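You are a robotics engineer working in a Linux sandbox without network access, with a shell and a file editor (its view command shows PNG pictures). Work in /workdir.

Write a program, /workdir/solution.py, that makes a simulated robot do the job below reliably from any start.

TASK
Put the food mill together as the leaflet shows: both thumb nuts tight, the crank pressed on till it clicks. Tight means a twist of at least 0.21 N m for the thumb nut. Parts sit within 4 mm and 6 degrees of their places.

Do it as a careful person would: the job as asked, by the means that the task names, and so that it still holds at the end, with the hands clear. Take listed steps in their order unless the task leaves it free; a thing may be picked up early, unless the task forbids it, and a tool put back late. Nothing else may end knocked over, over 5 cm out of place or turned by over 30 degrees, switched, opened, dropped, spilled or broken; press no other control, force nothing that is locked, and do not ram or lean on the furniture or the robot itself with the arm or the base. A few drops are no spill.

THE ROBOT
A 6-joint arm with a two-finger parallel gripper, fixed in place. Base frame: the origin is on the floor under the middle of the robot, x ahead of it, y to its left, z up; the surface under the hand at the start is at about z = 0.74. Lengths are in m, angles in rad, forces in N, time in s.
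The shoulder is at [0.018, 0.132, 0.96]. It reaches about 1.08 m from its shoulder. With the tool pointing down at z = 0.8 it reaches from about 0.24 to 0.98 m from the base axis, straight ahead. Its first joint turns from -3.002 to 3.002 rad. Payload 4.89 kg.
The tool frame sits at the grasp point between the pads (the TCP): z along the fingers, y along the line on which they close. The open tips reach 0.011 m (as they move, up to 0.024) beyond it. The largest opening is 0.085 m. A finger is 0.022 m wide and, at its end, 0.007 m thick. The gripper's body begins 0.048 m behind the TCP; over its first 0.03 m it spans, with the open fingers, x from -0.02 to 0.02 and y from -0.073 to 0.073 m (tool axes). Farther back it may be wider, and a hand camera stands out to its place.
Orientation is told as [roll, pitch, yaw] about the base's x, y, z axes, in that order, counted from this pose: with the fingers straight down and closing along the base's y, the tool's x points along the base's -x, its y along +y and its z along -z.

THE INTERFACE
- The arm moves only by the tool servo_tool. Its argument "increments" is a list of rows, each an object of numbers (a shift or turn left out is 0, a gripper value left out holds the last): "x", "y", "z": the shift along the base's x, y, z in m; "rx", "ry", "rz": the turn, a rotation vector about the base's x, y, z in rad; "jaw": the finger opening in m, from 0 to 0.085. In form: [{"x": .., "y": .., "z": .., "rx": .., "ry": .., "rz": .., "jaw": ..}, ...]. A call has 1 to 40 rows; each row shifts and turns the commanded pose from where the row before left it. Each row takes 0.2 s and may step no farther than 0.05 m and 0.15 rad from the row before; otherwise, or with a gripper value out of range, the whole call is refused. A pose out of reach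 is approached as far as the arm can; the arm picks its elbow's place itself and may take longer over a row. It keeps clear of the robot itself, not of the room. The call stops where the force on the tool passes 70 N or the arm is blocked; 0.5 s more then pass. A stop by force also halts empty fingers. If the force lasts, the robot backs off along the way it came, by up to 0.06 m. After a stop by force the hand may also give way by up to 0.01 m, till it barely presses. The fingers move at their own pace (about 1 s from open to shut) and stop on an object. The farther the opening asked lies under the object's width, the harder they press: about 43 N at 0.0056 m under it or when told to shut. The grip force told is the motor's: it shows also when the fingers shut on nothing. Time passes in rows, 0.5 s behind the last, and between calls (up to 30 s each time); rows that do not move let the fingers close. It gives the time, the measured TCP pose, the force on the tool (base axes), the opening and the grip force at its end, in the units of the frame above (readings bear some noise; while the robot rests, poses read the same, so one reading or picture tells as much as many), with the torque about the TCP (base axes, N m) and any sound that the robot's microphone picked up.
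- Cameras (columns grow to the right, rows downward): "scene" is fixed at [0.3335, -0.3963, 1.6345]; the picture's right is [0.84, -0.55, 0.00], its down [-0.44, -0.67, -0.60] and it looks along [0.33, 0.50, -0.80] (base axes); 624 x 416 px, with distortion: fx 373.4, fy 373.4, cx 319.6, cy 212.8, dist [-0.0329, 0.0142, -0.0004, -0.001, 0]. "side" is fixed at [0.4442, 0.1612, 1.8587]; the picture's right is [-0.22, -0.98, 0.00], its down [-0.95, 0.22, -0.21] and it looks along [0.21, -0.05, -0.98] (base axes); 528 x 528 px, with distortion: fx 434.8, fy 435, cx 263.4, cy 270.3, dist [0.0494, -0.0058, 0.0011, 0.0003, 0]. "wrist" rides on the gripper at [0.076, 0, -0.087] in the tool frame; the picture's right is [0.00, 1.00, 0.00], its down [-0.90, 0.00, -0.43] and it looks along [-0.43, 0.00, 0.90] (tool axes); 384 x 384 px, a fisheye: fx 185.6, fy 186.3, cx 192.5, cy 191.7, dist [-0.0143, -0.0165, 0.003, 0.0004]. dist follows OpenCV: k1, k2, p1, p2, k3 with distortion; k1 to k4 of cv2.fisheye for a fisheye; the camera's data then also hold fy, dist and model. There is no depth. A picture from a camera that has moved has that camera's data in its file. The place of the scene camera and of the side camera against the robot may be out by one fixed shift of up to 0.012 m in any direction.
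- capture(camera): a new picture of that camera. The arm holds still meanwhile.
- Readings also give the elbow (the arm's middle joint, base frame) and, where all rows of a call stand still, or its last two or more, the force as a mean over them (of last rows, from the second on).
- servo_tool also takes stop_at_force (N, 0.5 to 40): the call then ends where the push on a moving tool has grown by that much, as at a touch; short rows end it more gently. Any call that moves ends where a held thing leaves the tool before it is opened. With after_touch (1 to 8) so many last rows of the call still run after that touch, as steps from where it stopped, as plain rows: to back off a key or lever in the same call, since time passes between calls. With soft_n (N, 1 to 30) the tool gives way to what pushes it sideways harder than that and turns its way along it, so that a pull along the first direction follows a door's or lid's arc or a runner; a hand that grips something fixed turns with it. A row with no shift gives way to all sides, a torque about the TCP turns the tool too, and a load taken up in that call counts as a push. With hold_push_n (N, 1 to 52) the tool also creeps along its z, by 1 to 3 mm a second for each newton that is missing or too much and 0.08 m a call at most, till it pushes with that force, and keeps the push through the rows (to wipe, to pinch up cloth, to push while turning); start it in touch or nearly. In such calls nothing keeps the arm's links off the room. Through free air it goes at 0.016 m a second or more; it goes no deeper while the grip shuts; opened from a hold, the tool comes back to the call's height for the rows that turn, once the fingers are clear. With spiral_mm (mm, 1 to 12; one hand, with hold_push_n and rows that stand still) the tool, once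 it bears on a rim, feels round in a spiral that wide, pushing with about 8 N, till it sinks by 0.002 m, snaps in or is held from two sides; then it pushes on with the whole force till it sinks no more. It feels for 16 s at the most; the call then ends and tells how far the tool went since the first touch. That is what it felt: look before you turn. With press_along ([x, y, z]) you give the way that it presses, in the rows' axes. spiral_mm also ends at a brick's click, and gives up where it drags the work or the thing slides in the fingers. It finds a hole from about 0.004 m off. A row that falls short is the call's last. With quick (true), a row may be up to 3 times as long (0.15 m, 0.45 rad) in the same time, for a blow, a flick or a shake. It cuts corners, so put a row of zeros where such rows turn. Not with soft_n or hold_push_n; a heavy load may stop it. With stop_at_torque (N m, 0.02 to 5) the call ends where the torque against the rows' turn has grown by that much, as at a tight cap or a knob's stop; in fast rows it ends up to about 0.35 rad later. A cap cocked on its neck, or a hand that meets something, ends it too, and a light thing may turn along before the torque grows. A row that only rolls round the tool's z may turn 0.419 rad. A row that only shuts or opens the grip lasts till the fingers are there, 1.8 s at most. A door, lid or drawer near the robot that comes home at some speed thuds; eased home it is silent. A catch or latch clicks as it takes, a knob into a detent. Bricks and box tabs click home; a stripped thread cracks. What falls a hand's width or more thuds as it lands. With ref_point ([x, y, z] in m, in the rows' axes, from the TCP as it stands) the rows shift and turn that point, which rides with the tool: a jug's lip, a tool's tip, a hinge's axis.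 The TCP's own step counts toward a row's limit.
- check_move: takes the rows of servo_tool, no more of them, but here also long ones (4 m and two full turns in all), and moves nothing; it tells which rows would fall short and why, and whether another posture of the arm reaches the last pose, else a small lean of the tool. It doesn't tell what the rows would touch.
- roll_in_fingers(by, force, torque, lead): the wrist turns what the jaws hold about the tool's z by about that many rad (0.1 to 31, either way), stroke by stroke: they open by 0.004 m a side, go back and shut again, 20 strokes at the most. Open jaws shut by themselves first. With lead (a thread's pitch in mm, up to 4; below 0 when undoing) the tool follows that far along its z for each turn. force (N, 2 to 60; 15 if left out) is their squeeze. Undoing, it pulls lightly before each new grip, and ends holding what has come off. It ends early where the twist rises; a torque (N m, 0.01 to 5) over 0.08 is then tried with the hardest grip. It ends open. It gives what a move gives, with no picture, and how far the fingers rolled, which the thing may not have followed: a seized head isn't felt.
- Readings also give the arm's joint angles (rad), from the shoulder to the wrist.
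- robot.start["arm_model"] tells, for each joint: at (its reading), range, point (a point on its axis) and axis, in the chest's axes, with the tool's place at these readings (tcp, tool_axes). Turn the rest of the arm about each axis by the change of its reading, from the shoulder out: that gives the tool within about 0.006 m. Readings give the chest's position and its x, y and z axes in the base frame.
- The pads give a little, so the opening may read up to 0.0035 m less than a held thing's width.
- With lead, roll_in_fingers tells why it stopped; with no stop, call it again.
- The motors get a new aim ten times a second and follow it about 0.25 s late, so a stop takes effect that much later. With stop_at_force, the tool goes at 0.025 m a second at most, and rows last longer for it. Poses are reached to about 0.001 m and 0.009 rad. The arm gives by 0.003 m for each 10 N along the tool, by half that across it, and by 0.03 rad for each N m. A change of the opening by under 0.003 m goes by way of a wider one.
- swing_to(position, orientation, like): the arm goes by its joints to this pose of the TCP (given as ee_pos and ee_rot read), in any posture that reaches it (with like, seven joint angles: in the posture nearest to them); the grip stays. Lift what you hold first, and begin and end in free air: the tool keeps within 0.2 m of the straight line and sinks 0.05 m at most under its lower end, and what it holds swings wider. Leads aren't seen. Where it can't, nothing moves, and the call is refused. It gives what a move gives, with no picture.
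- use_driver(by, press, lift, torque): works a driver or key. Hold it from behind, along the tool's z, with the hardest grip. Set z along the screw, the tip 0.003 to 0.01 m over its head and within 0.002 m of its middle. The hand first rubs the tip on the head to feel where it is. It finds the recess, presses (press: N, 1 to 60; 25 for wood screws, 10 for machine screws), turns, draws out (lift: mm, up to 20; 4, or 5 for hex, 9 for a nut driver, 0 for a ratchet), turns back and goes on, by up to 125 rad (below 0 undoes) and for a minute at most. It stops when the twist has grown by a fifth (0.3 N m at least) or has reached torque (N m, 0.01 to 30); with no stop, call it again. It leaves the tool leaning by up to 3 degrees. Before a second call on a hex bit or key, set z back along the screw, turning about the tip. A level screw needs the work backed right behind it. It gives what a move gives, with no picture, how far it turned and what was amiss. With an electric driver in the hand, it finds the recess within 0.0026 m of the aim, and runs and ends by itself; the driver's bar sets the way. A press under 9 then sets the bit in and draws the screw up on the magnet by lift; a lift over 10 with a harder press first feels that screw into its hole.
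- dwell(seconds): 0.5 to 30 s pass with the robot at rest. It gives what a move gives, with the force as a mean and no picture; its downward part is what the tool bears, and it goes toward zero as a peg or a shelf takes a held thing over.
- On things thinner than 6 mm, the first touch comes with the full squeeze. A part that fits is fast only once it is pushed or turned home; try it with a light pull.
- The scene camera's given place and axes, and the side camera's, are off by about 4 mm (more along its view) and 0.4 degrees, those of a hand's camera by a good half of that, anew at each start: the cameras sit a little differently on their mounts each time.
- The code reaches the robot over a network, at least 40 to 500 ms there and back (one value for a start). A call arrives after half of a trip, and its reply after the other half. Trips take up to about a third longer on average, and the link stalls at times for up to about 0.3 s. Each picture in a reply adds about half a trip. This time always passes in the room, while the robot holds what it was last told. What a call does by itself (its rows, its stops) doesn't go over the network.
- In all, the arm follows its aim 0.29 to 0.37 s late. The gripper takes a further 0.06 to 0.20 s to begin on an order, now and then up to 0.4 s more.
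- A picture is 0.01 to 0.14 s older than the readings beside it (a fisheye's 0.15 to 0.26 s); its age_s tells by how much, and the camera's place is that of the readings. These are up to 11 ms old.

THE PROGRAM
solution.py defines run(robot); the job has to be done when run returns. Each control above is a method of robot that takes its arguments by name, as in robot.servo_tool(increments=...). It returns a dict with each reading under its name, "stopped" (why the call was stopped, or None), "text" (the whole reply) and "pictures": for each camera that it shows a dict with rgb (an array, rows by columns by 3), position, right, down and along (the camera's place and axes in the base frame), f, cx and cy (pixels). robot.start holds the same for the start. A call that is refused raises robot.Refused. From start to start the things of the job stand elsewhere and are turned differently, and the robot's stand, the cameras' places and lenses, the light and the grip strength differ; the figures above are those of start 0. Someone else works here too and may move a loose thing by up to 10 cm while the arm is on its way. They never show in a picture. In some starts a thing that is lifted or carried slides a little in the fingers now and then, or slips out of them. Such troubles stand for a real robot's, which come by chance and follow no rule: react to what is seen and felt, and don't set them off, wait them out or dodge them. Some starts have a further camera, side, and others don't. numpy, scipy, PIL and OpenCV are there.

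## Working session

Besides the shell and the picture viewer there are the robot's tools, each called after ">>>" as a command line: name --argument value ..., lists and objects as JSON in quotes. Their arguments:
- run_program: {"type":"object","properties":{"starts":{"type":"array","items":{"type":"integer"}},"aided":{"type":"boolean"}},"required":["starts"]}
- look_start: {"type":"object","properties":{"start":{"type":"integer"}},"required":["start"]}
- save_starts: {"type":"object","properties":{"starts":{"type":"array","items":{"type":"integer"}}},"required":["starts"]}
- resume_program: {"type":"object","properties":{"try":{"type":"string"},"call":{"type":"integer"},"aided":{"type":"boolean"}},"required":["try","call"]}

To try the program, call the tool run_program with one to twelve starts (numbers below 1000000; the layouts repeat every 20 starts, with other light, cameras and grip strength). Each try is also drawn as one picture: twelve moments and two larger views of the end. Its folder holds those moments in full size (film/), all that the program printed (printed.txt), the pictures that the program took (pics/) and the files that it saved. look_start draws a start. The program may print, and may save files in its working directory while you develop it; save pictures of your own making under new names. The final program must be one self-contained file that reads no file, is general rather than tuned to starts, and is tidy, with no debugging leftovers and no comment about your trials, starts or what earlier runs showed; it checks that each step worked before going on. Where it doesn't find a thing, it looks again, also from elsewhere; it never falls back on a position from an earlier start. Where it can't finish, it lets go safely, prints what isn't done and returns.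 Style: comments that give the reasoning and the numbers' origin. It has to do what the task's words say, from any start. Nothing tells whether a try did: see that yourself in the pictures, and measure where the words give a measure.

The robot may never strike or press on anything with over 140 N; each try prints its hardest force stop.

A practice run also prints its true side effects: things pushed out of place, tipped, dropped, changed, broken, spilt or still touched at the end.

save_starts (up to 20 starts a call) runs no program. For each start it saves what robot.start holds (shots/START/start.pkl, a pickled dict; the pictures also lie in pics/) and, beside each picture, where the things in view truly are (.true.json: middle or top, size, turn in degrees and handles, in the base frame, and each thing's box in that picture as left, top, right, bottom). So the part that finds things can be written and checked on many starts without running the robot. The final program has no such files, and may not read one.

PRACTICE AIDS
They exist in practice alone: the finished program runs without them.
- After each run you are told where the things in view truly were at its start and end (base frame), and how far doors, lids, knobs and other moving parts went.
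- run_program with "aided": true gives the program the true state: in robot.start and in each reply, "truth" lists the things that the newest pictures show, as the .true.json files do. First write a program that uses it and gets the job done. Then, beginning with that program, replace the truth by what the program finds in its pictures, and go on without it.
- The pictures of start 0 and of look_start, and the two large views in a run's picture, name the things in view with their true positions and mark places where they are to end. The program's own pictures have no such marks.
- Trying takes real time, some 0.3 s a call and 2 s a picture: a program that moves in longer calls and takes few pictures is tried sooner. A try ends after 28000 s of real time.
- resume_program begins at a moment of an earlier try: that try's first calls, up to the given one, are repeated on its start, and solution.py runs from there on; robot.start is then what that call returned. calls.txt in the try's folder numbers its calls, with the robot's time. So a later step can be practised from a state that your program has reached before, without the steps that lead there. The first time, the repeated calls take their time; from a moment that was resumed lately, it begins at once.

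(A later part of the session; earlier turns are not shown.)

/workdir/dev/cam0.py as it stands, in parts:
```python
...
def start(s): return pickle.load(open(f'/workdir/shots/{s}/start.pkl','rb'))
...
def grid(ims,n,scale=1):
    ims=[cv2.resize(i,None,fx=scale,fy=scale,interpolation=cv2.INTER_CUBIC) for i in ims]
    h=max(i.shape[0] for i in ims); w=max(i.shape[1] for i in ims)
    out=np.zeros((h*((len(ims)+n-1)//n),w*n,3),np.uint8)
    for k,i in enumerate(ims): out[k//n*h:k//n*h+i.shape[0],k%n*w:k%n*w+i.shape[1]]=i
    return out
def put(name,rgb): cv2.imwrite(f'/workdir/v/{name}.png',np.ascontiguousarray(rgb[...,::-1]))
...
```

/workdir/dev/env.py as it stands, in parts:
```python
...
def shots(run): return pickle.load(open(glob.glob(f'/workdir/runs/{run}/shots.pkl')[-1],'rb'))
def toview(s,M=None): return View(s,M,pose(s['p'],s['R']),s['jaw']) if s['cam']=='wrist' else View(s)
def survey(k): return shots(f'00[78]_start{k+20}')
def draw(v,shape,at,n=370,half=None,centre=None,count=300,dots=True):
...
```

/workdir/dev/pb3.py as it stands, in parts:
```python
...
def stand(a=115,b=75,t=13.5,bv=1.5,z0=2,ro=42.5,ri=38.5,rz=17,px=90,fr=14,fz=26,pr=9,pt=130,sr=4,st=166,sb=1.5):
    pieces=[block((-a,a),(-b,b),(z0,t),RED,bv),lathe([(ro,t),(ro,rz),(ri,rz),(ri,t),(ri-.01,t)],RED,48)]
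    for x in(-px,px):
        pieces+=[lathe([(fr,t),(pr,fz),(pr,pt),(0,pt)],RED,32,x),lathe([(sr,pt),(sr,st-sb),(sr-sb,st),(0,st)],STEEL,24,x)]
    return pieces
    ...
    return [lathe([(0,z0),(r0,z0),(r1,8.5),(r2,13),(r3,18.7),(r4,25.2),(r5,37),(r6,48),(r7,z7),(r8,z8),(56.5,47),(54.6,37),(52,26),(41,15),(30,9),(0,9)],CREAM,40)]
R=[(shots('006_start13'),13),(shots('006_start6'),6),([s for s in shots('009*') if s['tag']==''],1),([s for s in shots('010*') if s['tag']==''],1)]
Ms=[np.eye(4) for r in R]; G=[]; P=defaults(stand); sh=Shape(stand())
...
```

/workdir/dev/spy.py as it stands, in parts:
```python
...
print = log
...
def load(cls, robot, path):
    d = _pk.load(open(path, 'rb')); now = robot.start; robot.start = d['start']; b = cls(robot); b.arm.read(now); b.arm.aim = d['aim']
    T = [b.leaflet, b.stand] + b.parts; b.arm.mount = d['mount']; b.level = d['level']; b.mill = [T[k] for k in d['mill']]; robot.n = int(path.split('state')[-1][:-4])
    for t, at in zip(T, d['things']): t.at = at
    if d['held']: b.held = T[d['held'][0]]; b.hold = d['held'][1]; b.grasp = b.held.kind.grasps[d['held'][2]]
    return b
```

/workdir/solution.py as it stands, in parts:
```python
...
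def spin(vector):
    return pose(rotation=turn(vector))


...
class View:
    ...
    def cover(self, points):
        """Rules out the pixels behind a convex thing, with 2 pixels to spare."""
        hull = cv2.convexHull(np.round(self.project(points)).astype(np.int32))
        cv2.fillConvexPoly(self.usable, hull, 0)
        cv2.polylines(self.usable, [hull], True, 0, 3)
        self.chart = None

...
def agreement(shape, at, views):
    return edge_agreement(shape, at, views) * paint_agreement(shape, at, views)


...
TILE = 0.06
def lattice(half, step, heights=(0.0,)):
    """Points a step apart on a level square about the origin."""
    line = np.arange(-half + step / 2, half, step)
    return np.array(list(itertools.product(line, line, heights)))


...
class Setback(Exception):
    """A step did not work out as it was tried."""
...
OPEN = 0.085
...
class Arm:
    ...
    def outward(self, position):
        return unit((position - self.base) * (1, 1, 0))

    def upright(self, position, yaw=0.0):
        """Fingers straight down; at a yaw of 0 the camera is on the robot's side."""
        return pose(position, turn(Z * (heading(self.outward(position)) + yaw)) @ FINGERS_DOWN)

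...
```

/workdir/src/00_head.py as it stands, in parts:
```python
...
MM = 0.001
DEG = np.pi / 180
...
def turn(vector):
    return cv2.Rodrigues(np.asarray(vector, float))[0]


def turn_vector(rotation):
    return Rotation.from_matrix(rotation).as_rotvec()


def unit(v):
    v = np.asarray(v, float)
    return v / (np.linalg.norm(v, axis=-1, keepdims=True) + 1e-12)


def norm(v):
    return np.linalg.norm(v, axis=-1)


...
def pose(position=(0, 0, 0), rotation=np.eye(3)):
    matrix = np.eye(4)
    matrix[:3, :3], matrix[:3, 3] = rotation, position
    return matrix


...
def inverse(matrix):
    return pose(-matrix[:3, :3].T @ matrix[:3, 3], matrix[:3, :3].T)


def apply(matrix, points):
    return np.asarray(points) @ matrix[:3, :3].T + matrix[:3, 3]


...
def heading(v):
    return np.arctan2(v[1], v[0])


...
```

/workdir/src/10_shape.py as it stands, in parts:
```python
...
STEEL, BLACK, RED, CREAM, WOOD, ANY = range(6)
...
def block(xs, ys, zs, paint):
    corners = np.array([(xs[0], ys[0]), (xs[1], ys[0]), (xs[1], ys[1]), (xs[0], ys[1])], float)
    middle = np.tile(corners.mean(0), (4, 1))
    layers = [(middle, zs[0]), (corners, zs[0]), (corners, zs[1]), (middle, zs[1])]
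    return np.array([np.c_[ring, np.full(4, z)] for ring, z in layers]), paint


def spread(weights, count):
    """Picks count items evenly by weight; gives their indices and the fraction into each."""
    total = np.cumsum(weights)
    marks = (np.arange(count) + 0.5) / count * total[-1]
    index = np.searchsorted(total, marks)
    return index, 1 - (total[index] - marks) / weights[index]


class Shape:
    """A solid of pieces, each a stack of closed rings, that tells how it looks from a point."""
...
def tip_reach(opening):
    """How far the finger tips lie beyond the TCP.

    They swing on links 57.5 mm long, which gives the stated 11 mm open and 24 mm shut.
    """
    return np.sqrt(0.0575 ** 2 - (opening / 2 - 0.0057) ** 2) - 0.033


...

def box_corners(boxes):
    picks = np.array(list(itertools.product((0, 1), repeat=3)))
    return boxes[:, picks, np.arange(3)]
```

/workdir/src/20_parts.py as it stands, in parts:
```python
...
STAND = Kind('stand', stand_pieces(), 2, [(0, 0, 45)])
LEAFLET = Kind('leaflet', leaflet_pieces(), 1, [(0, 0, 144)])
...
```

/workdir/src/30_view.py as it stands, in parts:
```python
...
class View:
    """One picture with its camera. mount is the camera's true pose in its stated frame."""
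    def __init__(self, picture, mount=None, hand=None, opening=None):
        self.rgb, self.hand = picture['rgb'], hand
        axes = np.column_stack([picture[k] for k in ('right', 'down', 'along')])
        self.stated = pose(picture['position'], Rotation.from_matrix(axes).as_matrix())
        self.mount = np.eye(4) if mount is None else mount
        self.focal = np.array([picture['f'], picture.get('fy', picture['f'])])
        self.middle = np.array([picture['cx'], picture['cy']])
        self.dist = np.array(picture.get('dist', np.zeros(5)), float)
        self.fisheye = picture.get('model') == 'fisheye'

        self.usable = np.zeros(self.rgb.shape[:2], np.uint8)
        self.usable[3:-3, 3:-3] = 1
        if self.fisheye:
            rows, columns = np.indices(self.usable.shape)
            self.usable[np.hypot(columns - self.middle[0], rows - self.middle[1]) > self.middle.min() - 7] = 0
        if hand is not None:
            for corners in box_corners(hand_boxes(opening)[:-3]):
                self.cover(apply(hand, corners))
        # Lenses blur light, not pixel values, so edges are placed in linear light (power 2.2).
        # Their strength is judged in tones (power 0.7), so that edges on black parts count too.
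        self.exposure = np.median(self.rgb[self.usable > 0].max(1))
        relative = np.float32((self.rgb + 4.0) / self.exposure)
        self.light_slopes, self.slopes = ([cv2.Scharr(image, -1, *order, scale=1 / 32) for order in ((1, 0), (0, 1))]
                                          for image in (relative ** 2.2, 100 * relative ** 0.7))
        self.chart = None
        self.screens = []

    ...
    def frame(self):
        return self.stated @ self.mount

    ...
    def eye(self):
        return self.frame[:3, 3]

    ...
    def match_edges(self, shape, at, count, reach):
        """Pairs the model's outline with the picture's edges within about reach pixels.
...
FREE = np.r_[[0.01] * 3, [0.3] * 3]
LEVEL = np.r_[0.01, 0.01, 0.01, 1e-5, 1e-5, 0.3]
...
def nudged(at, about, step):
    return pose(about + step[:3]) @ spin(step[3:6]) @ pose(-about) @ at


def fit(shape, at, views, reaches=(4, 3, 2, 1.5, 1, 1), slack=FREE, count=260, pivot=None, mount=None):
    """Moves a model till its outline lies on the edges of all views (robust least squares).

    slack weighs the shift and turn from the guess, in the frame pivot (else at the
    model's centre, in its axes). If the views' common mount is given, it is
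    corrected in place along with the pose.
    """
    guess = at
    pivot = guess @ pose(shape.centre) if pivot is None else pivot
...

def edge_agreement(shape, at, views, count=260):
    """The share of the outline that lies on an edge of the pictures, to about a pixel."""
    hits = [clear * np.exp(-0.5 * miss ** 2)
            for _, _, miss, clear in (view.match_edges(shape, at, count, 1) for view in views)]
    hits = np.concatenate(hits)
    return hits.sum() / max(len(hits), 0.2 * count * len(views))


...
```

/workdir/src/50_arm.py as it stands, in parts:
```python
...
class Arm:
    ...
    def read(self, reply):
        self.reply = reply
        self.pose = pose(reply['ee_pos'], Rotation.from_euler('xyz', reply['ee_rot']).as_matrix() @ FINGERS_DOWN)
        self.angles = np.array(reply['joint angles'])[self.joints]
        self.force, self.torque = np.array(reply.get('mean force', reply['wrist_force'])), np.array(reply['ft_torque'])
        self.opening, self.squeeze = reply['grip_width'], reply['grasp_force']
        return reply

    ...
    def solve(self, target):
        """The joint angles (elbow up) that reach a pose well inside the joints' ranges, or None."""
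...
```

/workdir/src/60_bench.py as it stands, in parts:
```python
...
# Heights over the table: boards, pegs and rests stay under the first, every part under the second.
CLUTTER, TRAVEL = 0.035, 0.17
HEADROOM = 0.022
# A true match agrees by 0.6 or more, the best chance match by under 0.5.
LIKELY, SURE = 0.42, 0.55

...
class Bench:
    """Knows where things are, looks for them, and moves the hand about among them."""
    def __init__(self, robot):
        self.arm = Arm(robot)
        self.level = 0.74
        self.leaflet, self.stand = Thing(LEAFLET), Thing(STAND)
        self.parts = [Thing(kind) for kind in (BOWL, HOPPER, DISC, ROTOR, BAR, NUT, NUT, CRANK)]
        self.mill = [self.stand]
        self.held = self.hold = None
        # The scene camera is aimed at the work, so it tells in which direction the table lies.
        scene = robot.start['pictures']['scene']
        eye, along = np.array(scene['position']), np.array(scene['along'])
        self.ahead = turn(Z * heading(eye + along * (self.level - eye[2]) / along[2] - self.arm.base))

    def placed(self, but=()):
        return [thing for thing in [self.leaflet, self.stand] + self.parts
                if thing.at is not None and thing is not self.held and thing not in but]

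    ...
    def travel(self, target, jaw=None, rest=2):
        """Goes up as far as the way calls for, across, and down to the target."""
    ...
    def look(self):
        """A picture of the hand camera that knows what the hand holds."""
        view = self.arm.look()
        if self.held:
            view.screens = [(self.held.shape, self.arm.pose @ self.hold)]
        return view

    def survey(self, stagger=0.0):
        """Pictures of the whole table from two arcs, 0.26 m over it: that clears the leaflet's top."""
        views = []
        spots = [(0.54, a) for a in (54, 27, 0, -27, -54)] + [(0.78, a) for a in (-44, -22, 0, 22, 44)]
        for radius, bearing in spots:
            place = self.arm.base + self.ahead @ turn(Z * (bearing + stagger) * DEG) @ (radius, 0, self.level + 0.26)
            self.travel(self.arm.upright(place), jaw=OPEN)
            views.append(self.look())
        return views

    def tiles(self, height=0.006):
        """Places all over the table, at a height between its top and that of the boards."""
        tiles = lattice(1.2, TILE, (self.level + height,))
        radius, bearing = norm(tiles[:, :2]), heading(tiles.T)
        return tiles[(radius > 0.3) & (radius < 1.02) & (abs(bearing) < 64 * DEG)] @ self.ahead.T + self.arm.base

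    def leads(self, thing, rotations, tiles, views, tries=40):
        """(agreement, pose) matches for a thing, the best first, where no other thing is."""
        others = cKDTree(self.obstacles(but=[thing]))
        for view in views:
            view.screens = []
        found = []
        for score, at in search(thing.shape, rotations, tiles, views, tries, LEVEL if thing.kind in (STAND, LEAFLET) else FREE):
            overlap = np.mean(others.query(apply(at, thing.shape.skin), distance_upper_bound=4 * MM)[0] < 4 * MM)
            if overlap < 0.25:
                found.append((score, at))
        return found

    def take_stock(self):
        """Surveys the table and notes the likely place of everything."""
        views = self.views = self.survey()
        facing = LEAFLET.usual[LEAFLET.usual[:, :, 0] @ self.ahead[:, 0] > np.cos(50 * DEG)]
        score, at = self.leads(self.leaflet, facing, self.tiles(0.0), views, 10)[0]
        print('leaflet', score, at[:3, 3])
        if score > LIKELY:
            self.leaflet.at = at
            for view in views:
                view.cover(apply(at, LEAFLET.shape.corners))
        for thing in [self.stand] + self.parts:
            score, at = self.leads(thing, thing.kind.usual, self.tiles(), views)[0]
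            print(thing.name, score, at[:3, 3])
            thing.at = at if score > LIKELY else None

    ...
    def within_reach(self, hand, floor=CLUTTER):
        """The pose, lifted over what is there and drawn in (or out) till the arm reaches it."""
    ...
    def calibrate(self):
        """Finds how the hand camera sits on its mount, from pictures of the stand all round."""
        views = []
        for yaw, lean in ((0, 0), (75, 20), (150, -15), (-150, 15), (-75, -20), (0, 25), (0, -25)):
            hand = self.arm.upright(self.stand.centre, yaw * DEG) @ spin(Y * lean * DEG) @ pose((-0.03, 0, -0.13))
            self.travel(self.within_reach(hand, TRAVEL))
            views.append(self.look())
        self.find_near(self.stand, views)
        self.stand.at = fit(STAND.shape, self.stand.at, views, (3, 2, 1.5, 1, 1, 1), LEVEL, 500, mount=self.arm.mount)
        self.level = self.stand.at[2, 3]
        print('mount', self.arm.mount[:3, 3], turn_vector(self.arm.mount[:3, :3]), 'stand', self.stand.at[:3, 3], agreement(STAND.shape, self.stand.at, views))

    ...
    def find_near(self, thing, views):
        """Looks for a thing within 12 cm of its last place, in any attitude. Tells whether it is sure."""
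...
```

View /workdir/v/a.png

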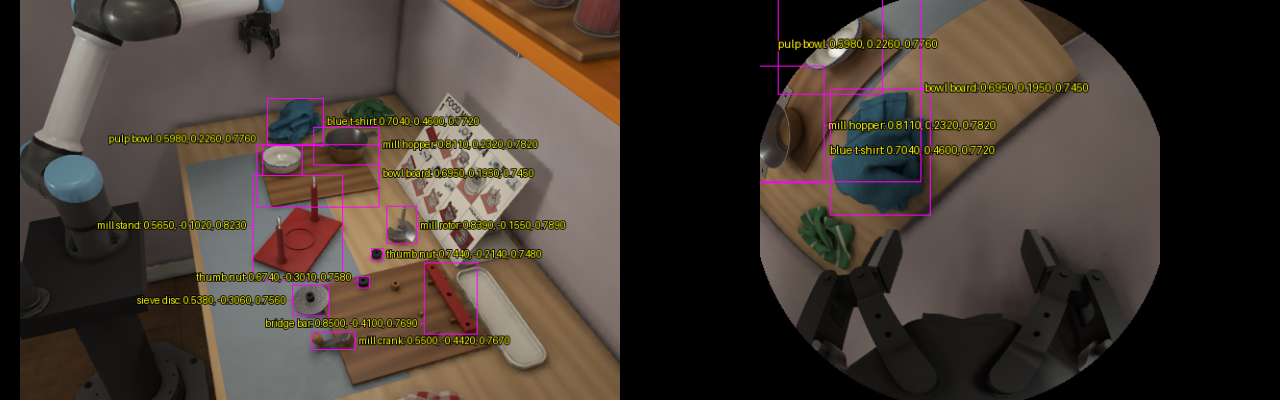

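```bash
cd /workdir/dev; cat > t2.py <<'E'
from env import *
from cam0 import start
GT=pickle.load(open('gt.pkl','rb'))
class R: pass
out=[]
for k in eval(sys.argv[1]):
    r=R(); r.start=start(k); b=Bench(r); V=[View(r.start['pictures']['scene'])]
    facing = LEAFLET.usual[LEAFLET.usual[:, :, 0] @ b.ahead[:, 0] > np.cos(50 * DEG)]
    t=time.time(); s,at=b.leads(b.leaflet,facing,b.tiles(0),V,20)[0]; s2,a2=b.leads(b.stand,STAND.usual,b.tiles(0),V,20)[0]
    g=[g for g in GT[k] if g[0]=='stand'][0]
    P=np.array([g[3]['centre'] for g in GT[k]]); q=apply(inverse(at),P)
    print(k,'%.2f'%s,at[:3,3],round(heading(at[:3,0])/DEG),'stand %.2f'%s2,a2[:3,3]-g[1][:3,3],'parts',q.min(0)[:2],q.max(0)[:2],'stand',apply(inverse(at),g[1][:3,3])[:2],'base',apply(inverse(at),b.arm.base)[:2],'%.0fs'%(time.time()-t))
E
export OMP_NUM_THREADS=1 OPENBLAS_NUM_THREADS=1; (python3 t2.py "range(10)" >o1 & python3 t2.py "range(10,20)" >o2; wait); cat o1 o2; python3 -c "
from env import *
from cam0 import start
put('a',grid([start(k)['pictures']['scene']['rgb'] for k in range(20)],5,0.5))"
```

```text
0 0.67 [0.91 0.25 0.76] 1 stand 0.62 [-0.    0.    0.01] parts [-0.41 -0.5 ] [0.06 0.25] stand [-0.31 -0.05] base [-0.86 -0.23] 2s
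1 0.53 [0.94 0.01 0.74] 0 stand 0.61 [ 0.02  0.02 -0.  ] parts [-0.35 -0.33] [-0.08  0.31] stand [-0.24 -0.01] base [-0.88 -0.01] 2s
2 0.61 [ 0.91 -0.11  0.75] 0 stand 0.64 [-0.01  0.01 -0.  ] parts [-0.38 -0.33] [-0.06  0.34] stand [-0.35  0.01] base [-0.85  0.11] 2s
3 0.65 [0.82 0.15 0.75] 0 stand 0.66 [ 0.01  0.01 -0.01] parts [-0.4  -0.42] [-0.06  0.35] stand [-0.13  0.  ] base [-0.76 -0.15] 2s
4 0.71 [ 0.87 -0.05  0.75] 1 stand 0.62 [0. 0. 0.] parts [-0.35 -0.36] [0.01 0.33] stand [-0.31 -0.  ] base [-0.81  0.06] 2s
5 0.64 [0.92 0.04 0.75] 0 stand 0.67 [-0.    0.01 -0.01] parts [-0.39 -0.44] [-0.05  0.28] stand [-0.21 -0.01] base [-0.86 -0.04] 3s
6 0.63 [0.84 0.14 0.75] 0 stand 0.67 [ 0.02 -0.01 -0.  ] parts [-0.4 -0.3] [-0.09  0.32] stand [-0.35  0.05] base [-0.78 -0.13] 2s
7 0.68 [0.84 0.14 0.75] -1 stand 0.66 [ 0.02 -0.   -0.01] parts [-0.41 -0.46] [0.04 0.36] stand [-0.16  0.01] base [-0.78 -0.14] 2s
8 0.62 [0.93 0.   0.76] 0 stand 0.65 [0.01 0.01 0.01] parts [-0.4  -0.31] [0.01 0.34] stand [-0.28 -0.01] base [-0.87 -0.  ] 2s
9 0.70 [0.93 0.14 0.74] 0 stand 0.69 [ 0.01 -0.01 -0.01] parts [-0.41 -0.37] [-0.08  0.34] stand [-0.3 -0. ] base [-0.87 -0.14] 2s
10 0.66 [0.84 0.01 0.75] 0 stand 0.61 [0.   0.02 0.01] parts [-0.39 -0.45] [-0.04  0.31] stand [-0.18 -0.03] base [-0.78 -0.01] 2s
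11 0.57 [0.87 0.09 0.74] -1 stand 0.67 [-0.    0.01 -0.  ] parts [-0.38 -0.48] [-0.07  0.34] stand [-0.23 -0.02] base [-0.81 -0.11] 2s
12 0.67 [0.82 0.12 0.76] 1 stand 0.66 [ 0.  0. -0.] parts [-0.41 -0.4 ] [-0.05  0.28] stand [-0.17  0.01] base [-0.76 -0.11] 3s
13 0.57 [0.87 0.03 0.74] 0 stand 0.66 [ 0.   -0.01 -0.  ] parts [-0.37 -0.45] [0.03 0.34] stand [-0.17 -0.01] base [-0.81 -0.03] 2s
14 0.58 [0.87 0.19 0.75] -1 stand 0.61 [-0.  0. -0.] parts [-0.38 -0.46] [-0.07  0.28] stand [-0.21  0.  ] base [-0.81 -0.2 ] 3s
15 0.63 [0.82 0.12 0.74] 0 stand 0.64 [ 0.   -0.01 -0.  ] parts [-0.39 -0.49] [-0.07  0.25] stand [-0.16 -0.  ] base [-0.76 -0.11] 2s
16 0.66 [0.84 0.15 0.75] 1 stand 0.63 [ 0.02  0.   -0.  ] parts [-0.38 -0.47] [-0.09  0.36] stand [-0.2  -0.04] base [-0.78 -0.14] 2s
17 0.62 [0.51 0.72 0.73] 45 stand 0.65 [-0.01  0.   -0.02] parts [-0.39 -0.39] [-0.03  0.31] stand [-0.23 -0.02] base [-0.82 -0.19] 3s
18 0.60 [0.83 0.05 0.75] 0 stand 0.09 [ 0.35 -0.35  0.01] parts [-0.4  -0.48] [0.03 0.33] stand [-0.36  0.03] base [-0.77 -0.05] 2s
19 0.64 [0.83 0.16 0.75] -1 stand 0.65 [ 0.01 -0.01 -0.  ] parts [-0.36 -0.48] [-0.07  0.24] stand [-0.28 -0.05] base [-0.77 -0.17] 2s
```

View /workdir/v/a.png

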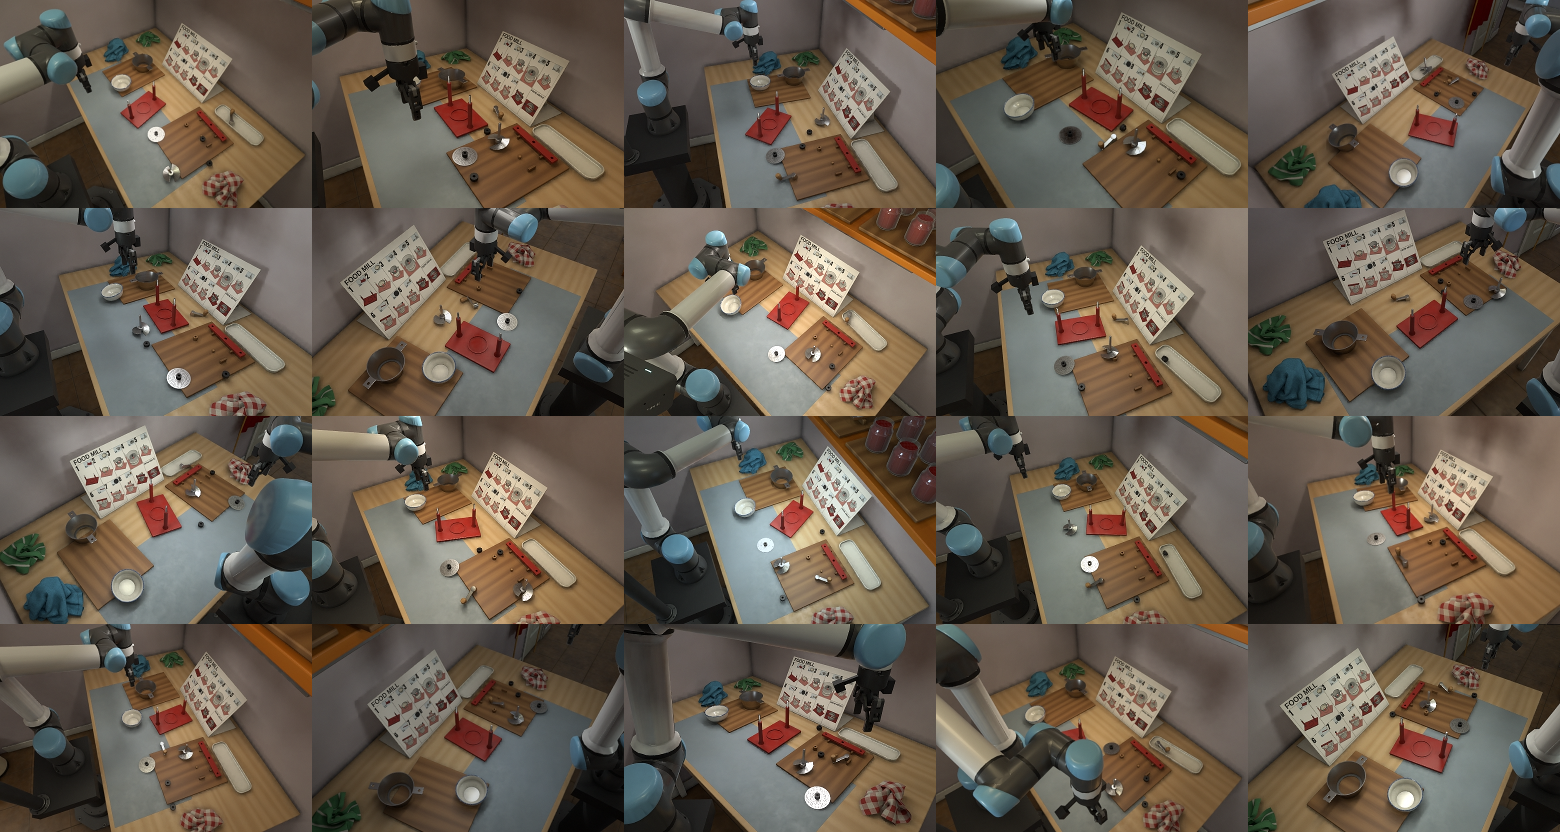

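```bash
cd /workdir/dev; cat > f1.py <<'E'
from env import *
def pads(o,w=11,t=7,dz=0):
    h=o*500; tip=tip_reach(o)*1e3+dz
    return Shape([block((-w,w),sorted((s*h,s*(h+t))),(tip-30,tip),BLACK) for s in(-1,1)])
ims=[]
for r,m in (('011_start1',[0.1,-1.9,-2.6,-1.3,1.6,.7]),('011_start1',[.53,-.44,-3.1,3.05,.3,-1.1]),('006_start13',[-3.32,1.19,1.17,-3.84,2.36,4.57])):
    m=np.array(m)*1e-3; M=pose(m[:3],turn(m[3:])); S=[s for s in shots(r) if s['cam']=='wrist' and s['jaw']>.084][:20]
    s=dict(S[0]); s['rgb']=np.uint8(np.mean([(x['rgb']/255.)**2.2 for x in S],0)**(1/2.2)*255); v=View(s,M); H=pose(s['p'],s['R'])
    for y in(-1,1): ims.append(draw(v,pads(.085),H,330,.022,(0,y*.046,0.002),300))
put('a',grid(ims[0::2]+ims[1::2],3))
E
python3 f1.py
```

```text
(no output)
```

View /workdir/v/a.png

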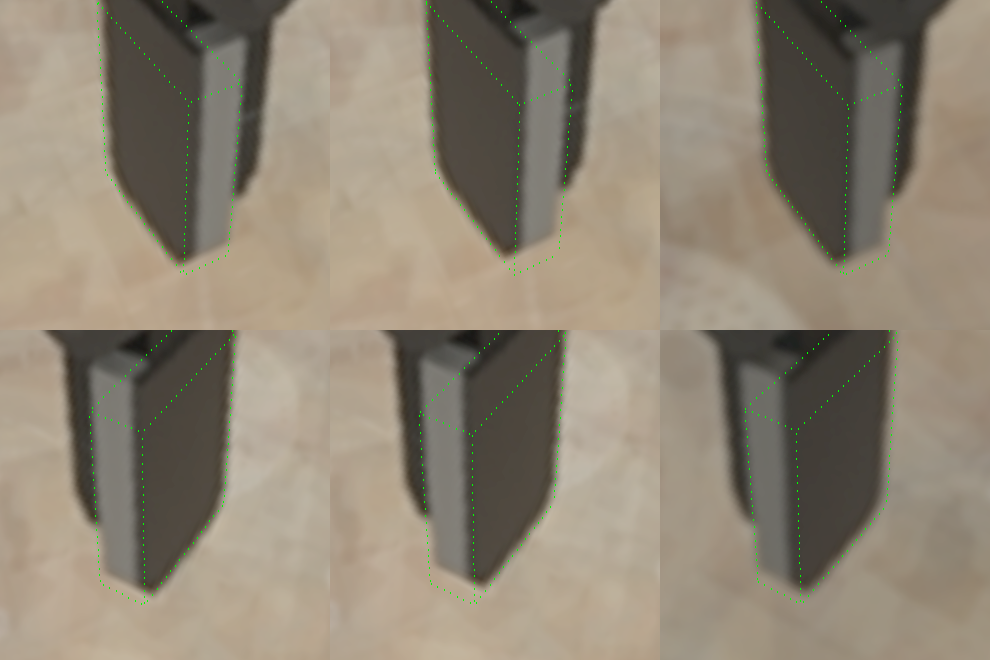

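```bash
cd /workdir/dev; python3 - <<'E'
s=open('../src/10_shape.py').read()
s=s.replace('''def box_corners(boxes):''','''class PadEdges:
    """The edges of the pads' dark facings, 1 mm thick, that the hand camera sees (tool frame)."""

    def __init__(self, opening):
        corners = np.array([(-11, 0, -25), (-11, 0, 0), (-11, 0, 0), (11, 0, 0), (11, 1, 0), (11, 1, -30)]) * MM
        corners += (0, opening / 2, tip_reach(opening))
        self.edges = np.vstack([corners, corners * (1, -1, 1)]).reshape(-1, 2, 3)

    def outline(self, _eye, count):
        along = self.edges[:, 1] - self.edges[:, 0]
        index, share = spread(norm(along), count)
        return self.edges[index, 0] + (0.1 + 0.8 * share[:, None]) * along[index], unit(along[index])


def box_corners(boxes):''')
open('../src/10_shape.py','w').write(s)
s=open('../src/30_view.py').read()
a=s.index('def fit(shape'); e=s.index('def edge_agreement')
s=s[:a]+'''def robust_step(matches, reach, prior, gone):
    """A least-squares step from (rows, misses, weights) triples; far misses count ever less."""
    rows, misses, weights = (np.concatenate(column) for column in zip(*matches))
    step = np.zeros(len(prior))
    for scale in reach * np.array([1, 0.7, 0.5, 0.5]):
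        weighted = rows.T * (weights / (1 + ((misses - rows @ step) / scale) ** 2))
        step = np.linalg.solve(weighted @ rows + prior, weighted @ misses - prior @ gone)
    return step


def fit(shape, at, views, reaches=(4, 3, 2, 1.5, 1, 1), slack=FREE, count=260, pivot=None):
    """Moves a model till its outline lies on the edges of all views.

    slack weighs the shift and turn from the guess, in the frame pivot (else at the
    model's centre, in its axes).
    """
    guess = at
    pivot = guess @ pose(shape.centre) if pivot is None else pivot
    axes = np.kron(np.eye(2), pivot[:3, :3].T) / slack[:, None]
    for reach in reaches:
        about = apply(at @ inverse(guess), pivot[:3, 3])
        matches = [(np.c_[slope, np.cross(points - about, slope)], miss, clear)
                   for points, slope, miss, clear in (view.match_edges(shape, at, count, reach) for view in views)]
        gone = np.r_[about - pivot[:3, 3], turn_vector(at[:3, :3] @ guess[:3, :3].T)]
        at = nudged(at, about, robust_step(matches, reach, axes.T @ axes, gone))
    return at


def fit_mount(shape, at, views):
    """Corrects the common mount of hand views in place, and gives the pose of a level model in them.

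    The model, seen from far apart, tells how the camera is turned. The open pads,
    which stand out in the mean of all pictures, tell where it sits.
    """
    first, mount = views[0], views[0].mount
    mean = np.mean([view.rgb ** 2.2 for view in views], 0) ** (1 / 2.2)
    fingers = View(dict(first.picture, rgb=mean), mount)
    # The model stays level; the mount is said to be off by some 2.5 mm and 0.25 degrees.
    prior = np.diag(np.r_[LEVEL, np.repeat([2.5 * MM, 0.25 * DEG], 3)] ** -2.0)
    for reach in (4, 3, 2, 2, 1.5, 1, 1, 1):
        matches = []
        for view in views + [fingers]:
            seen = (PadEdges(first.opening), first.hand) if view is fingers else (shape, at)
            points, slope, miss, clear = view.match_edges(*seen, 500, reach)
            rows = np.c_[slope, np.cross(points - at[:3, 3], slope)] * (view is not fingers)
            axes = view.frame[:3, :3]
            matches.append((np.c_[rows, -slope @ axes, -np.cross(points - view.eye, slope) @ axes], miss, clear))
        step = robust_step(matches, reach, prior, np.r_[np.zeros(6), mount[:3, 3], turn_vector(mount[:3, :3])])
        at = nudged(at, at[:3, 3], step)
        mount[:] = mount @ pose(step[6:9], turn(step[9:]))
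    return at


'''+s[e:]
s=s.replace("self.rgb, self.hand = picture['rgb'], hand","self.picture, self.rgb, self.hand, self.opening = picture, picture['rgb'], hand, opening")
open('../src/30_view.py','w').write(s)
E
cat > f2.py <<'E'
from env import *
GT=pickle.load(open('gt.pkl','rb'))
def cal(S,k):
    M=np.eye(4); g=[g for g in GT[k] if g[0]=='stand'][0]; V=[toview(s,M) for s in S if s['cam']=='wrist' and s['jaw']>.084]
    at=pose(g[1][:3,3],turn(Z*heading(g[1][:3,0]))); at=fit_mount(STAND.shape,fit(STAND.shape,at,V,slack=LEVEL),V)
    return np.r_[M[:3,3]*1e3,turn_vector(M[:3,:3])*1e3,(at[:3,3]-(*g[3]['centre'][:2],.74))*1e3]
A=np.array([cal(survey(k),k) for k in range(20)]); print(A.mean(0),A.std(0),sep='\n')
for k in (1,7,9):
    S=shots(f'011_start{k}'); print(cal(S[:10],k),cal(S[10:],k),cal(S,k),sep='\n')
E
export OMP_NUM_THREADS=1 OPENBLAS_NUM_THREADS=1; python3 f2.py; grep -h '^mount' ../runs/011_start[179]/log.txt
```

```text
[ 0.16  1.56 -1.43 -2.32  1.33  0.66  0.81  0.02 -0.62]
[1.36 1.17 2.46 2.69 2.71 2.66 0.65 0.49 0.5 ]
[ 0.27 -0.64 -3.28 -0.97  2.14 -0.19  1.27  0.02 -0.81]
[ 0.11 -0.78 -3.1   1.53  1.47  1.2   0.17 -0.31 -0.81]
[ 0.39 -0.81 -3.13  1.49  0.92 -0.12  0.23 -0.29 -0.78]
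[-0.7   3.93 -2.35 -5.92  1.32 -4.22  2.15  0.32 -0.2 ]
[-0.82  3.67 -1.77 -1.47  0.2  -2.56  0.76 -0.14 -0.88]
[-0.79  3.56 -1.73 -2.05  0.79 -4.27  0.79 -0.14 -0.77]
[ 2.08  2.26 -2.34 -5.94 -0.92  5.01  1.1   1.06 -0.93]
[ 0.79  2.19 -1.85 -3.26  1.98  6.37  0.21  0.5  -1.  ]
[ 2.18  2.16 -1.93 -3.43 -2.36  4.82  0.26  0.55 -1.04]
mount [ 0.0001 -0.0019 -0.0026] [-0.0013  0.0016  0.0007] stand [ 0.7051 -0.0053  0.7385] 0.6990002014512472
mount [-0.0012  0.0023 -0.0012] [-0.0051  0.0005  0.0007] stand [0.6767 0.1508 0.7384] 0.6738863538562057
mount [ 0.0014  0.0012 -0.0012] [-0.0055  0.0011  0.0015] stand [0.6322 0.1415 0.7384] 0.7021027322049723
```

```bash
cd /workdir/dev; cat > f3.py <<'E'
exec(open('f2.py').read().split('A=np')[0])
import env
old=PadEdges.__init__
R=[(shots(f'011_start{k}'),k) for k in (1,7,9)]+[([s for s in shots(f'006_start{k}') if s['tag'] in('mill stand','mill rotor','sieve disc')],k) for k in (6,13)]
for dy,dz in ((0,-1.2),(0,-2),(0.3,-1.5),(300,0)):
    def init(s,o):
        old(s,o); s.edges[...,1]+=np.sign(s.edges[...,1])*dy*MM; s.edges[...,2]+=dz*MM
    PadEdges.__init__=init
    print(dy,dz)
    if dy<1: A=np.array([cal(survey(k),k) for k in range(20)]); print(A.mean(0),A.std(0)[6:])
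    A=np.array([cal(*r) for r in R]); print(A.mean(0),A.std(0)[6:])
E
export OMP_NUM_THREADS=1 OPENBLAS_NUM_THREADS=1; python3 f3.py
```

```text
0 -1.2
[ 0.16  2.07 -2.51 -2.34  1.33  0.65  0.81  0.02  0.57] [0.65 0.49 0.49]
[-0.83  1.11 -1.22 -2.53  0.29  1.76  0.23 -0.   -0.58] [0.39 0.29 0.41]
0 -2
[ 0.16  2.41 -3.23 -2.34  1.34  0.65  0.81  0.02  1.36] [0.65 0.49 0.5 ]
[-0.81  1.02 -0.99 -2.48  0.25  1.74  0.23 -0.01 -0.77] [0.39 0.28 0.52]
0.3 -1.5
[ 0.16  2.06 -3.59 -2.8   1.29  0.66  0.49 -0.05  1.64] [0.65 0.45 0.5 ]
[-0.8   0.59 -0.98 -3.78  0.17  1.81  0.23 -0.01 -0.89] [0.39 0.28 0.54]
300 0
[-0.93  0.02 -0.61 -4.97  0.54  2.25  0.21  0.01 -1.27] [0.4  0.28 0.3 ]
```

```bash
cd /workdir/src; python3 - <<'E'
s=open('10_shape.py').read()
s=s.replace("corners += (0, opening / 2, tip_reach(opening))","corners += (0, opening / 2 + 0.2 * MM, tip_reach(opening) - 0.7 * MM)")
open('10_shape.py','w').write(s)
s=open('60_bench.py').read()
a=s.index("        # The scene camera is aimed"); e=s.index("    def placed(")
s=s[:a]+'''        self.table = None

'''+s[e:]
a=s.index("    def survey("); e=s.index("    def leads(")
s=s[:a]+'''    def find_table(self):
        """Finds the leaflet. It stands at the back of the table, in the middle, and so gives the table's frame."""
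        arm = self.arm
        views = [View(arm.robot.start['pictures']['scene'])]
        # The scene camera is aimed at the work, so it tells roughly in which direction to look.
        eye, along = views[0].eye, views[0].frame[:3, 2]
        ahead = arm.outward(eye + along * (self.level - eye[2]) / along[2])
        tiles = lattice(1.2, TILE, (self.level,))
        tiles = tiles[(tiles @ ahead > 0.45) & (norm(tiles[:, :2]) < 1.15)] + arm.base
        facing = LEAFLET.usual[LEAFLET.usual[:, :, 0] @ ahead > np.cos(50 * DEG)]
        for bearing in (0, -25, 25, None):
            score, at = self.leads(self.leaflet, facing, tiles, views, 20)[0]
            if score > LIKELY:
                self.leaflet.at, self.table = at, pose((*at[:2, 3], 0), at[:3, :3])
                return
            if bearing is not None:
                self.travel(arm.upright(arm.base + turn(Z * bearing * DEG) @ ahead * 0.45 + Z * (self.level + OVERVIEW)))
                views = [arm.look('scene'), arm.look()]
        raise Setback('the leaflet is not to be seen')

    def survey(self, stagger=0.0):
        """Pictures of the whole table, in two rows that keep well away from the walls at its ends."""
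        spots = [(-0.27, y) for y in (0.3, 0.07, -0.16, -0.39)] + [(-0.05, y) for y in (-0.39, -0.18, 0.05, 0.28)]
        if apply(inverse(self.table), self.arm.aim[:3, 3])[1] < 0:
            spots = spots[3::-1] + spots[:3:-1]
        views = []
        for x, y in spots:
            hand = self.arm.upright(apply(self.table, (x, y + stagger, self.level + OVERVIEW)))
            self.travel(self.within_reach(hand), jaw=OPEN)
            views.append(self.look())
        return views

    def tiles(self):
        """Places all over the table, at a height between its top and that of the boards."""
        tiles = lattice(0.66, TILE, (self.level + 0.006,))
        return apply(self.table, tiles[(tiles[:, 0] > -0.58) & (tiles[:, 0] < 0.18)])

'''+s[e:]
a=s.index("        views = self.views = self.survey()"); e=s.index("        for thing in [self.stand] + self.parts:")
s=s[:a]+'''        self.find_table()
        views = self.views = self.survey()
        self.leaflet.at = fit(LEAFLET.shape, self.leaflet.at, views, (12, 8, 6, 4, 3, 2, 1), LEVEL)
        print('leaflet', self.leaflet.at[:3, 3], self.table[:3, 3], agreement(LEAFLET.shape, self.leaflet.at, views))
        for view in views:
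            view.cover(apply(self.leaflet.at, LEAFLET.shape.corners))
'''+s[e:]
a=s.index("        for yaw, lean in ((0, 0), (75"); e=s.index("        self.level = self.stand.at[2, 3]")
s=s[:a]+'''        for yaw, lean in ((0, -20), (80, 20), (160, -15), (-160, 15), (-80, -15)):
            hand = self.arm.upright(self.stand.centre, yaw * DEG) @ spin(Y * lean * DEG) @ pose((-0.03, 0, -0.13))
            self.travel(self.within_reach(hand, TRAVEL))
            views.append(self.look())
        before = self.stand.centre
        self.find_near(self.stand, views)
        if norm(self.stand.centre - before) < 8 * MM:
            views += self.views
        self.stand.at = fit_mount(STAND.shape, self.stand.at, views)
'''+s[e:]
s=s.replace("CLUTTER, TRAVEL = 0.035, 0.17\n","CLUTTER, TRAVEL = 0.035, 0.17\n# From this height the hand camera shows a quarter of the table, and the wrist stays under the shelf.\nOVERVIEW = 0.24\n")
s=s.replace("LIKELY, SURE = 0.42, 0.55","LIKELY, SURE = 0.42, 0.5")
open('60_bench.py','w').write(s)
E
cd ../dev; cat ../src/*.py e8.py spy.py > ../solution.py; python3 -m py_compile ../solution.py
```

```text
(no output)
```

>>> run_program --starts '[1,2,7,9]' --aided true

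```text
start 1: the program ran to its end; ended at 64 s after 21 calls; force stops 0; side effects: none; picture: runs/012_start1/film.png
truly, at the start (base frame, m): mill stand middle [0.705, -0.005, 0.823], turned -90.0 degrees; pulp bowl middle [0.588, 0.315, 0.776], turned 74.0 degrees; mill hopper middle [0.795, 0.245, 0.782], turned 103.0 degrees; sieve disc middle [0.609, -0.223, 0.759], turned -12.0 degrees; mill rotor middle [0.745, -0.235, 0.804], turned 180.0 degrees; bridge bar middle [0.85, -0.31, 0.769], turned -90.0 degrees; thumb nut middle [0.751, -0.153, 0.748], turned -51.0 degrees; thumb nut middle [0.586, -0.324, 0.758], turned 115.0 degrees; mill crank middle [0.857, -0.08, 0.762], turned -105.0 degrees; mill parts board middle [0.725, -0.31, 0.754], turned -90.0 degrees
truly, at the end (base frame, m): mill stand middle [0.705, -0.005, 0.823], turned -90.0 degrees; pulp bowl middle [0.588, 0.315, 0.776], turned 74.0 degrees; mill hopper middle [0.795, 0.245, 0.782], turned 103.0 degrees; sieve disc middle [0.609, -0.223, 0.759], turned -12.0 degrees; mill rotor middle [0.745, -0.235, 0.804], turned 180.0 degrees; bridge bar middle [0.85, -0.31, 0.769], turned -90.0 degrees; thumb nut middle [0.751, -0.153, 0.748], turned -51.0 degrees; thumb nut middle [0.586, -0.324, 0.758], turned 115.0 degrees; mill crank middle [0.857, -0.08, 0.762], turned -105.0 degrees
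EXC <run_path>.Setback: the arm stopped on its way

start 2: the program ran to its end; ended at 423 s after 224 calls; force stops 0; side effects: none; picture: runs/012_start2/film.png
truly, at the start (base frame, m): mill stand middle [0.565, -0.102, 0.823], turned 46.0 degrees; pulp bowl middle [0.598, 0.226, 0.776], turned 38.0 degrees; mill hopper middle [0.811, 0.232, 0.782], turned 4.0 degrees; sieve disc middle [0.538, -0.306, 0.756], turned -93.0 degrees; mill rotor middle [0.839, -0.155, 0.789], turned 114.0 degrees; bridge bar middle [0.85, -0.41, 0.769], turned -90.0 degrees; thumb nut middle [0.744, -0.214, 0.748], turned 141.0 degrees; thumb nut middle [0.674, -0.301, 0.758], turned -92.0 degrees; mill crank middle [0.55, -0.442, 0.767], turned 165.0 degrees; bowl board middle [0.695, 0.195, 0.745], turned -92.0 degrees; blue t-shirt middle [0.704, 0.46, 0.772], its own corners (two of the hem, then the upper outer ends) [[0.7, 0.539, 0.741], [0.708, 0.467, 0.741], [0.606, 0.411, 0.741], [0.781, 0.515, 0.741]], the middle of its top edge [0.682, 0.376, 0.745], 20% lying open
truly, at the end (base frame, m): mill stand middle [0.565, -0.102, 0.823], turned 46.0 degrees; pulp bowl middle [0.564, -0.103, 0.78], turned 57.0 degrees; mill hopper middle [0.563, -0.102, 0.842], turned 46.0 degrees; sieve disc middle [0.562, -0.103, 0.823], turned -90.0 degrees; mill rotor middle [0.561, -0.104, 0.868], turned 106.0 degrees; bridge bar middle [0.56, -0.103, 0.911], turned 47.0 degrees; thumb nut middle [0.744, -0.214, 0.748], turned 141.0 degrees; thumb nut middle [0.674, -0.301, 0.758], turned -93.0 degrees; mill crank middle [0.55, -0.442, 0.767], turned 165.0 degrees; bowl board middle [0.695, 0.195, 0.745], turned -92.0 degrees; food mill leaflet middle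 [1.02, -0.105, 0.873], turned -90.0 degrees

start 7: the program ran to its end; ended at 388 s after 204 calls; force stops 0; side effects: none; picture: runs/012_start7/film.png
truly, at the start (base frame, m): mill stand middle [0.676, 0.151, 0.823], turned 11.0 degrees; pulp bowl middle [0.448, 0.382, 0.774], turned -106.0 degrees; mill hopper middle [0.717, 0.497, 0.782], turned 5.0 degrees; sieve disc middle [0.431, -0.008, 0.755], turned 174.0 degrees; mill rotor middle [0.561, -0.144, 0.799], turned 40.0 degrees; bridge bar middle [0.75, -0.16, 0.769], turned -90.0 degrees; thumb nut middle [0.581, -0.257, 0.758], turned 90.0 degrees; thumb nut middle [0.487, -0.315, 0.748], turned -29.0 degrees; mill crank middle [0.872, -0.132, 0.77], turned -161.0 degrees; bowl board middle [0.624, 0.451, 0.745], turned -90.0 degrees
truly, at the end (base frame, m): mill stand middle [0.676, 0.151, 0.823], turned 11.0 degrees; pulp bowl middle [0.677, 0.149, 0.78], turned -134.0 degrees; mill hopper middle [0.677, 0.151, 0.842], turned 11.0 degrees; sieve disc middle [0.676, 0.151, 0.823], turned -173.0 degrees; mill rotor middle [0.676, 0.151, 0.868], turned 71.0 degrees; bridge bar middle [0.675, 0.151, 0.88], turned 11.0 degrees; thumb nut middle [0.581, -0.257, 0.758], turned 90.0 degrees; thumb nut middle [0.487, -0.315, 0.748], turned -29.0 degrees; mill crank middle [0.872, -0.132, 0.77], turned -161.0 degrees; food mill leaflet middle [0.92, 0.145, 0.873], turned -90.0 degrees; bowl board middle [0.624, 0.451, 0.745], turned -90.0 degrees

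start 9: the program ran to its end; ended at 429 s after 201 calls; force stops 0; side effects: none; picture: runs/012_start9/film.png
truly, at the start (base frame, m): mill stand middle [0.632, 0.141, 0.823], turned 94.0 degrees; pulp bowl middle [0.522, 0.42, 0.773], turned 157.0 degrees; mill hopper middle [0.752, 0.483, 0.782], turned -135.0 degrees; sieve disc middle [0.596, -0.101, 0.759], turned 74.0 degrees; mill rotor middle [0.57, -0.228, 0.799], turned 92.0 degrees; bridge bar middle [0.85, -0.16, 0.769], turned -90.0 degrees; thumb nut middle [0.716, -0.025, 0.758], turned 158.0 degrees; thumb nut middle [0.782, -0.064, 0.758], turned 146.0 degrees; mill crank middle [0.813, 0.155, 0.762], turned 58.0 degrees; mill parts board middle [0.725, -0.16, 0.754], turned -90.0 degrees; checked tea towel middle [0.68, -0.428, 0.766], its own corners [[0.692, -0.36, 0.741], [0.585, -0.394, 0.741], [0.62, -0.488, 0.741], [0.705, -0.38, 0.778]], 21% lying open; long white dish middle [0.945, -0.23, 0.748], turned -90.0 degrees
truly, at the end (base frame, m): mill stand middle [0.632, 0.141, 0.823], turned 94.0 degrees; pulp bowl middle [0.634, 0.141, 0.78], turned 25.0 degrees; mill hopper middle [0.631, 0.141, 0.842], turned -86.0 degrees; sieve disc middle [0.631, 0.141, 0.823], turned 132.0 degrees; mill rotor middle [0.63, 0.142, 0.869], turned 134.0 degrees; bridge bar middle [0.629, 0.142, 0.897], turned -87.0 degrees; thumb nut middle [0.716, -0.025, 0.758], turned 158.0 degrees; thumb nut middle [0.782, -0.064, 0.758], turned 145.0 degrees; mill crank middle [0.813, 0.155, 0.762], turned 58.0 degrees; bowl board middle [0.701, 0.455, 0.745], turned -86.0 degrees; food mill leaflet middle [1.02, 0.145, 0.873], turned -90.0 degrees
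```

```bash
cd /workdir/runs/; grep -v '^#' 012_start1/log.txt | sed -n '11,200p' | cut -c1-170
```

```text
Traceback (most recent call last):
  File "solution.py", line 1340, in run
    try: _run(SPY)
         ~~~~^^^^^
  File "solution.py", line 1297, in run
    b.take_stock(); b.calibrate(); dump(b)
                    ~~~~~~~~~~~^^
  File "solution.py", line 1049, in calibrate
    self.travel(self.within_reach(hand, TRAVEL))
    ~~~~~~~~~~~^^^^^^^^^^^^^^^^^^^^^^^^^^^^^^^^^
  File "solution.py", line 942, in travel
    raise Setback('the arm stopped on its way')
<run_path>.Setback: the arm stopped on its way

cpu 47.836327096000005
```

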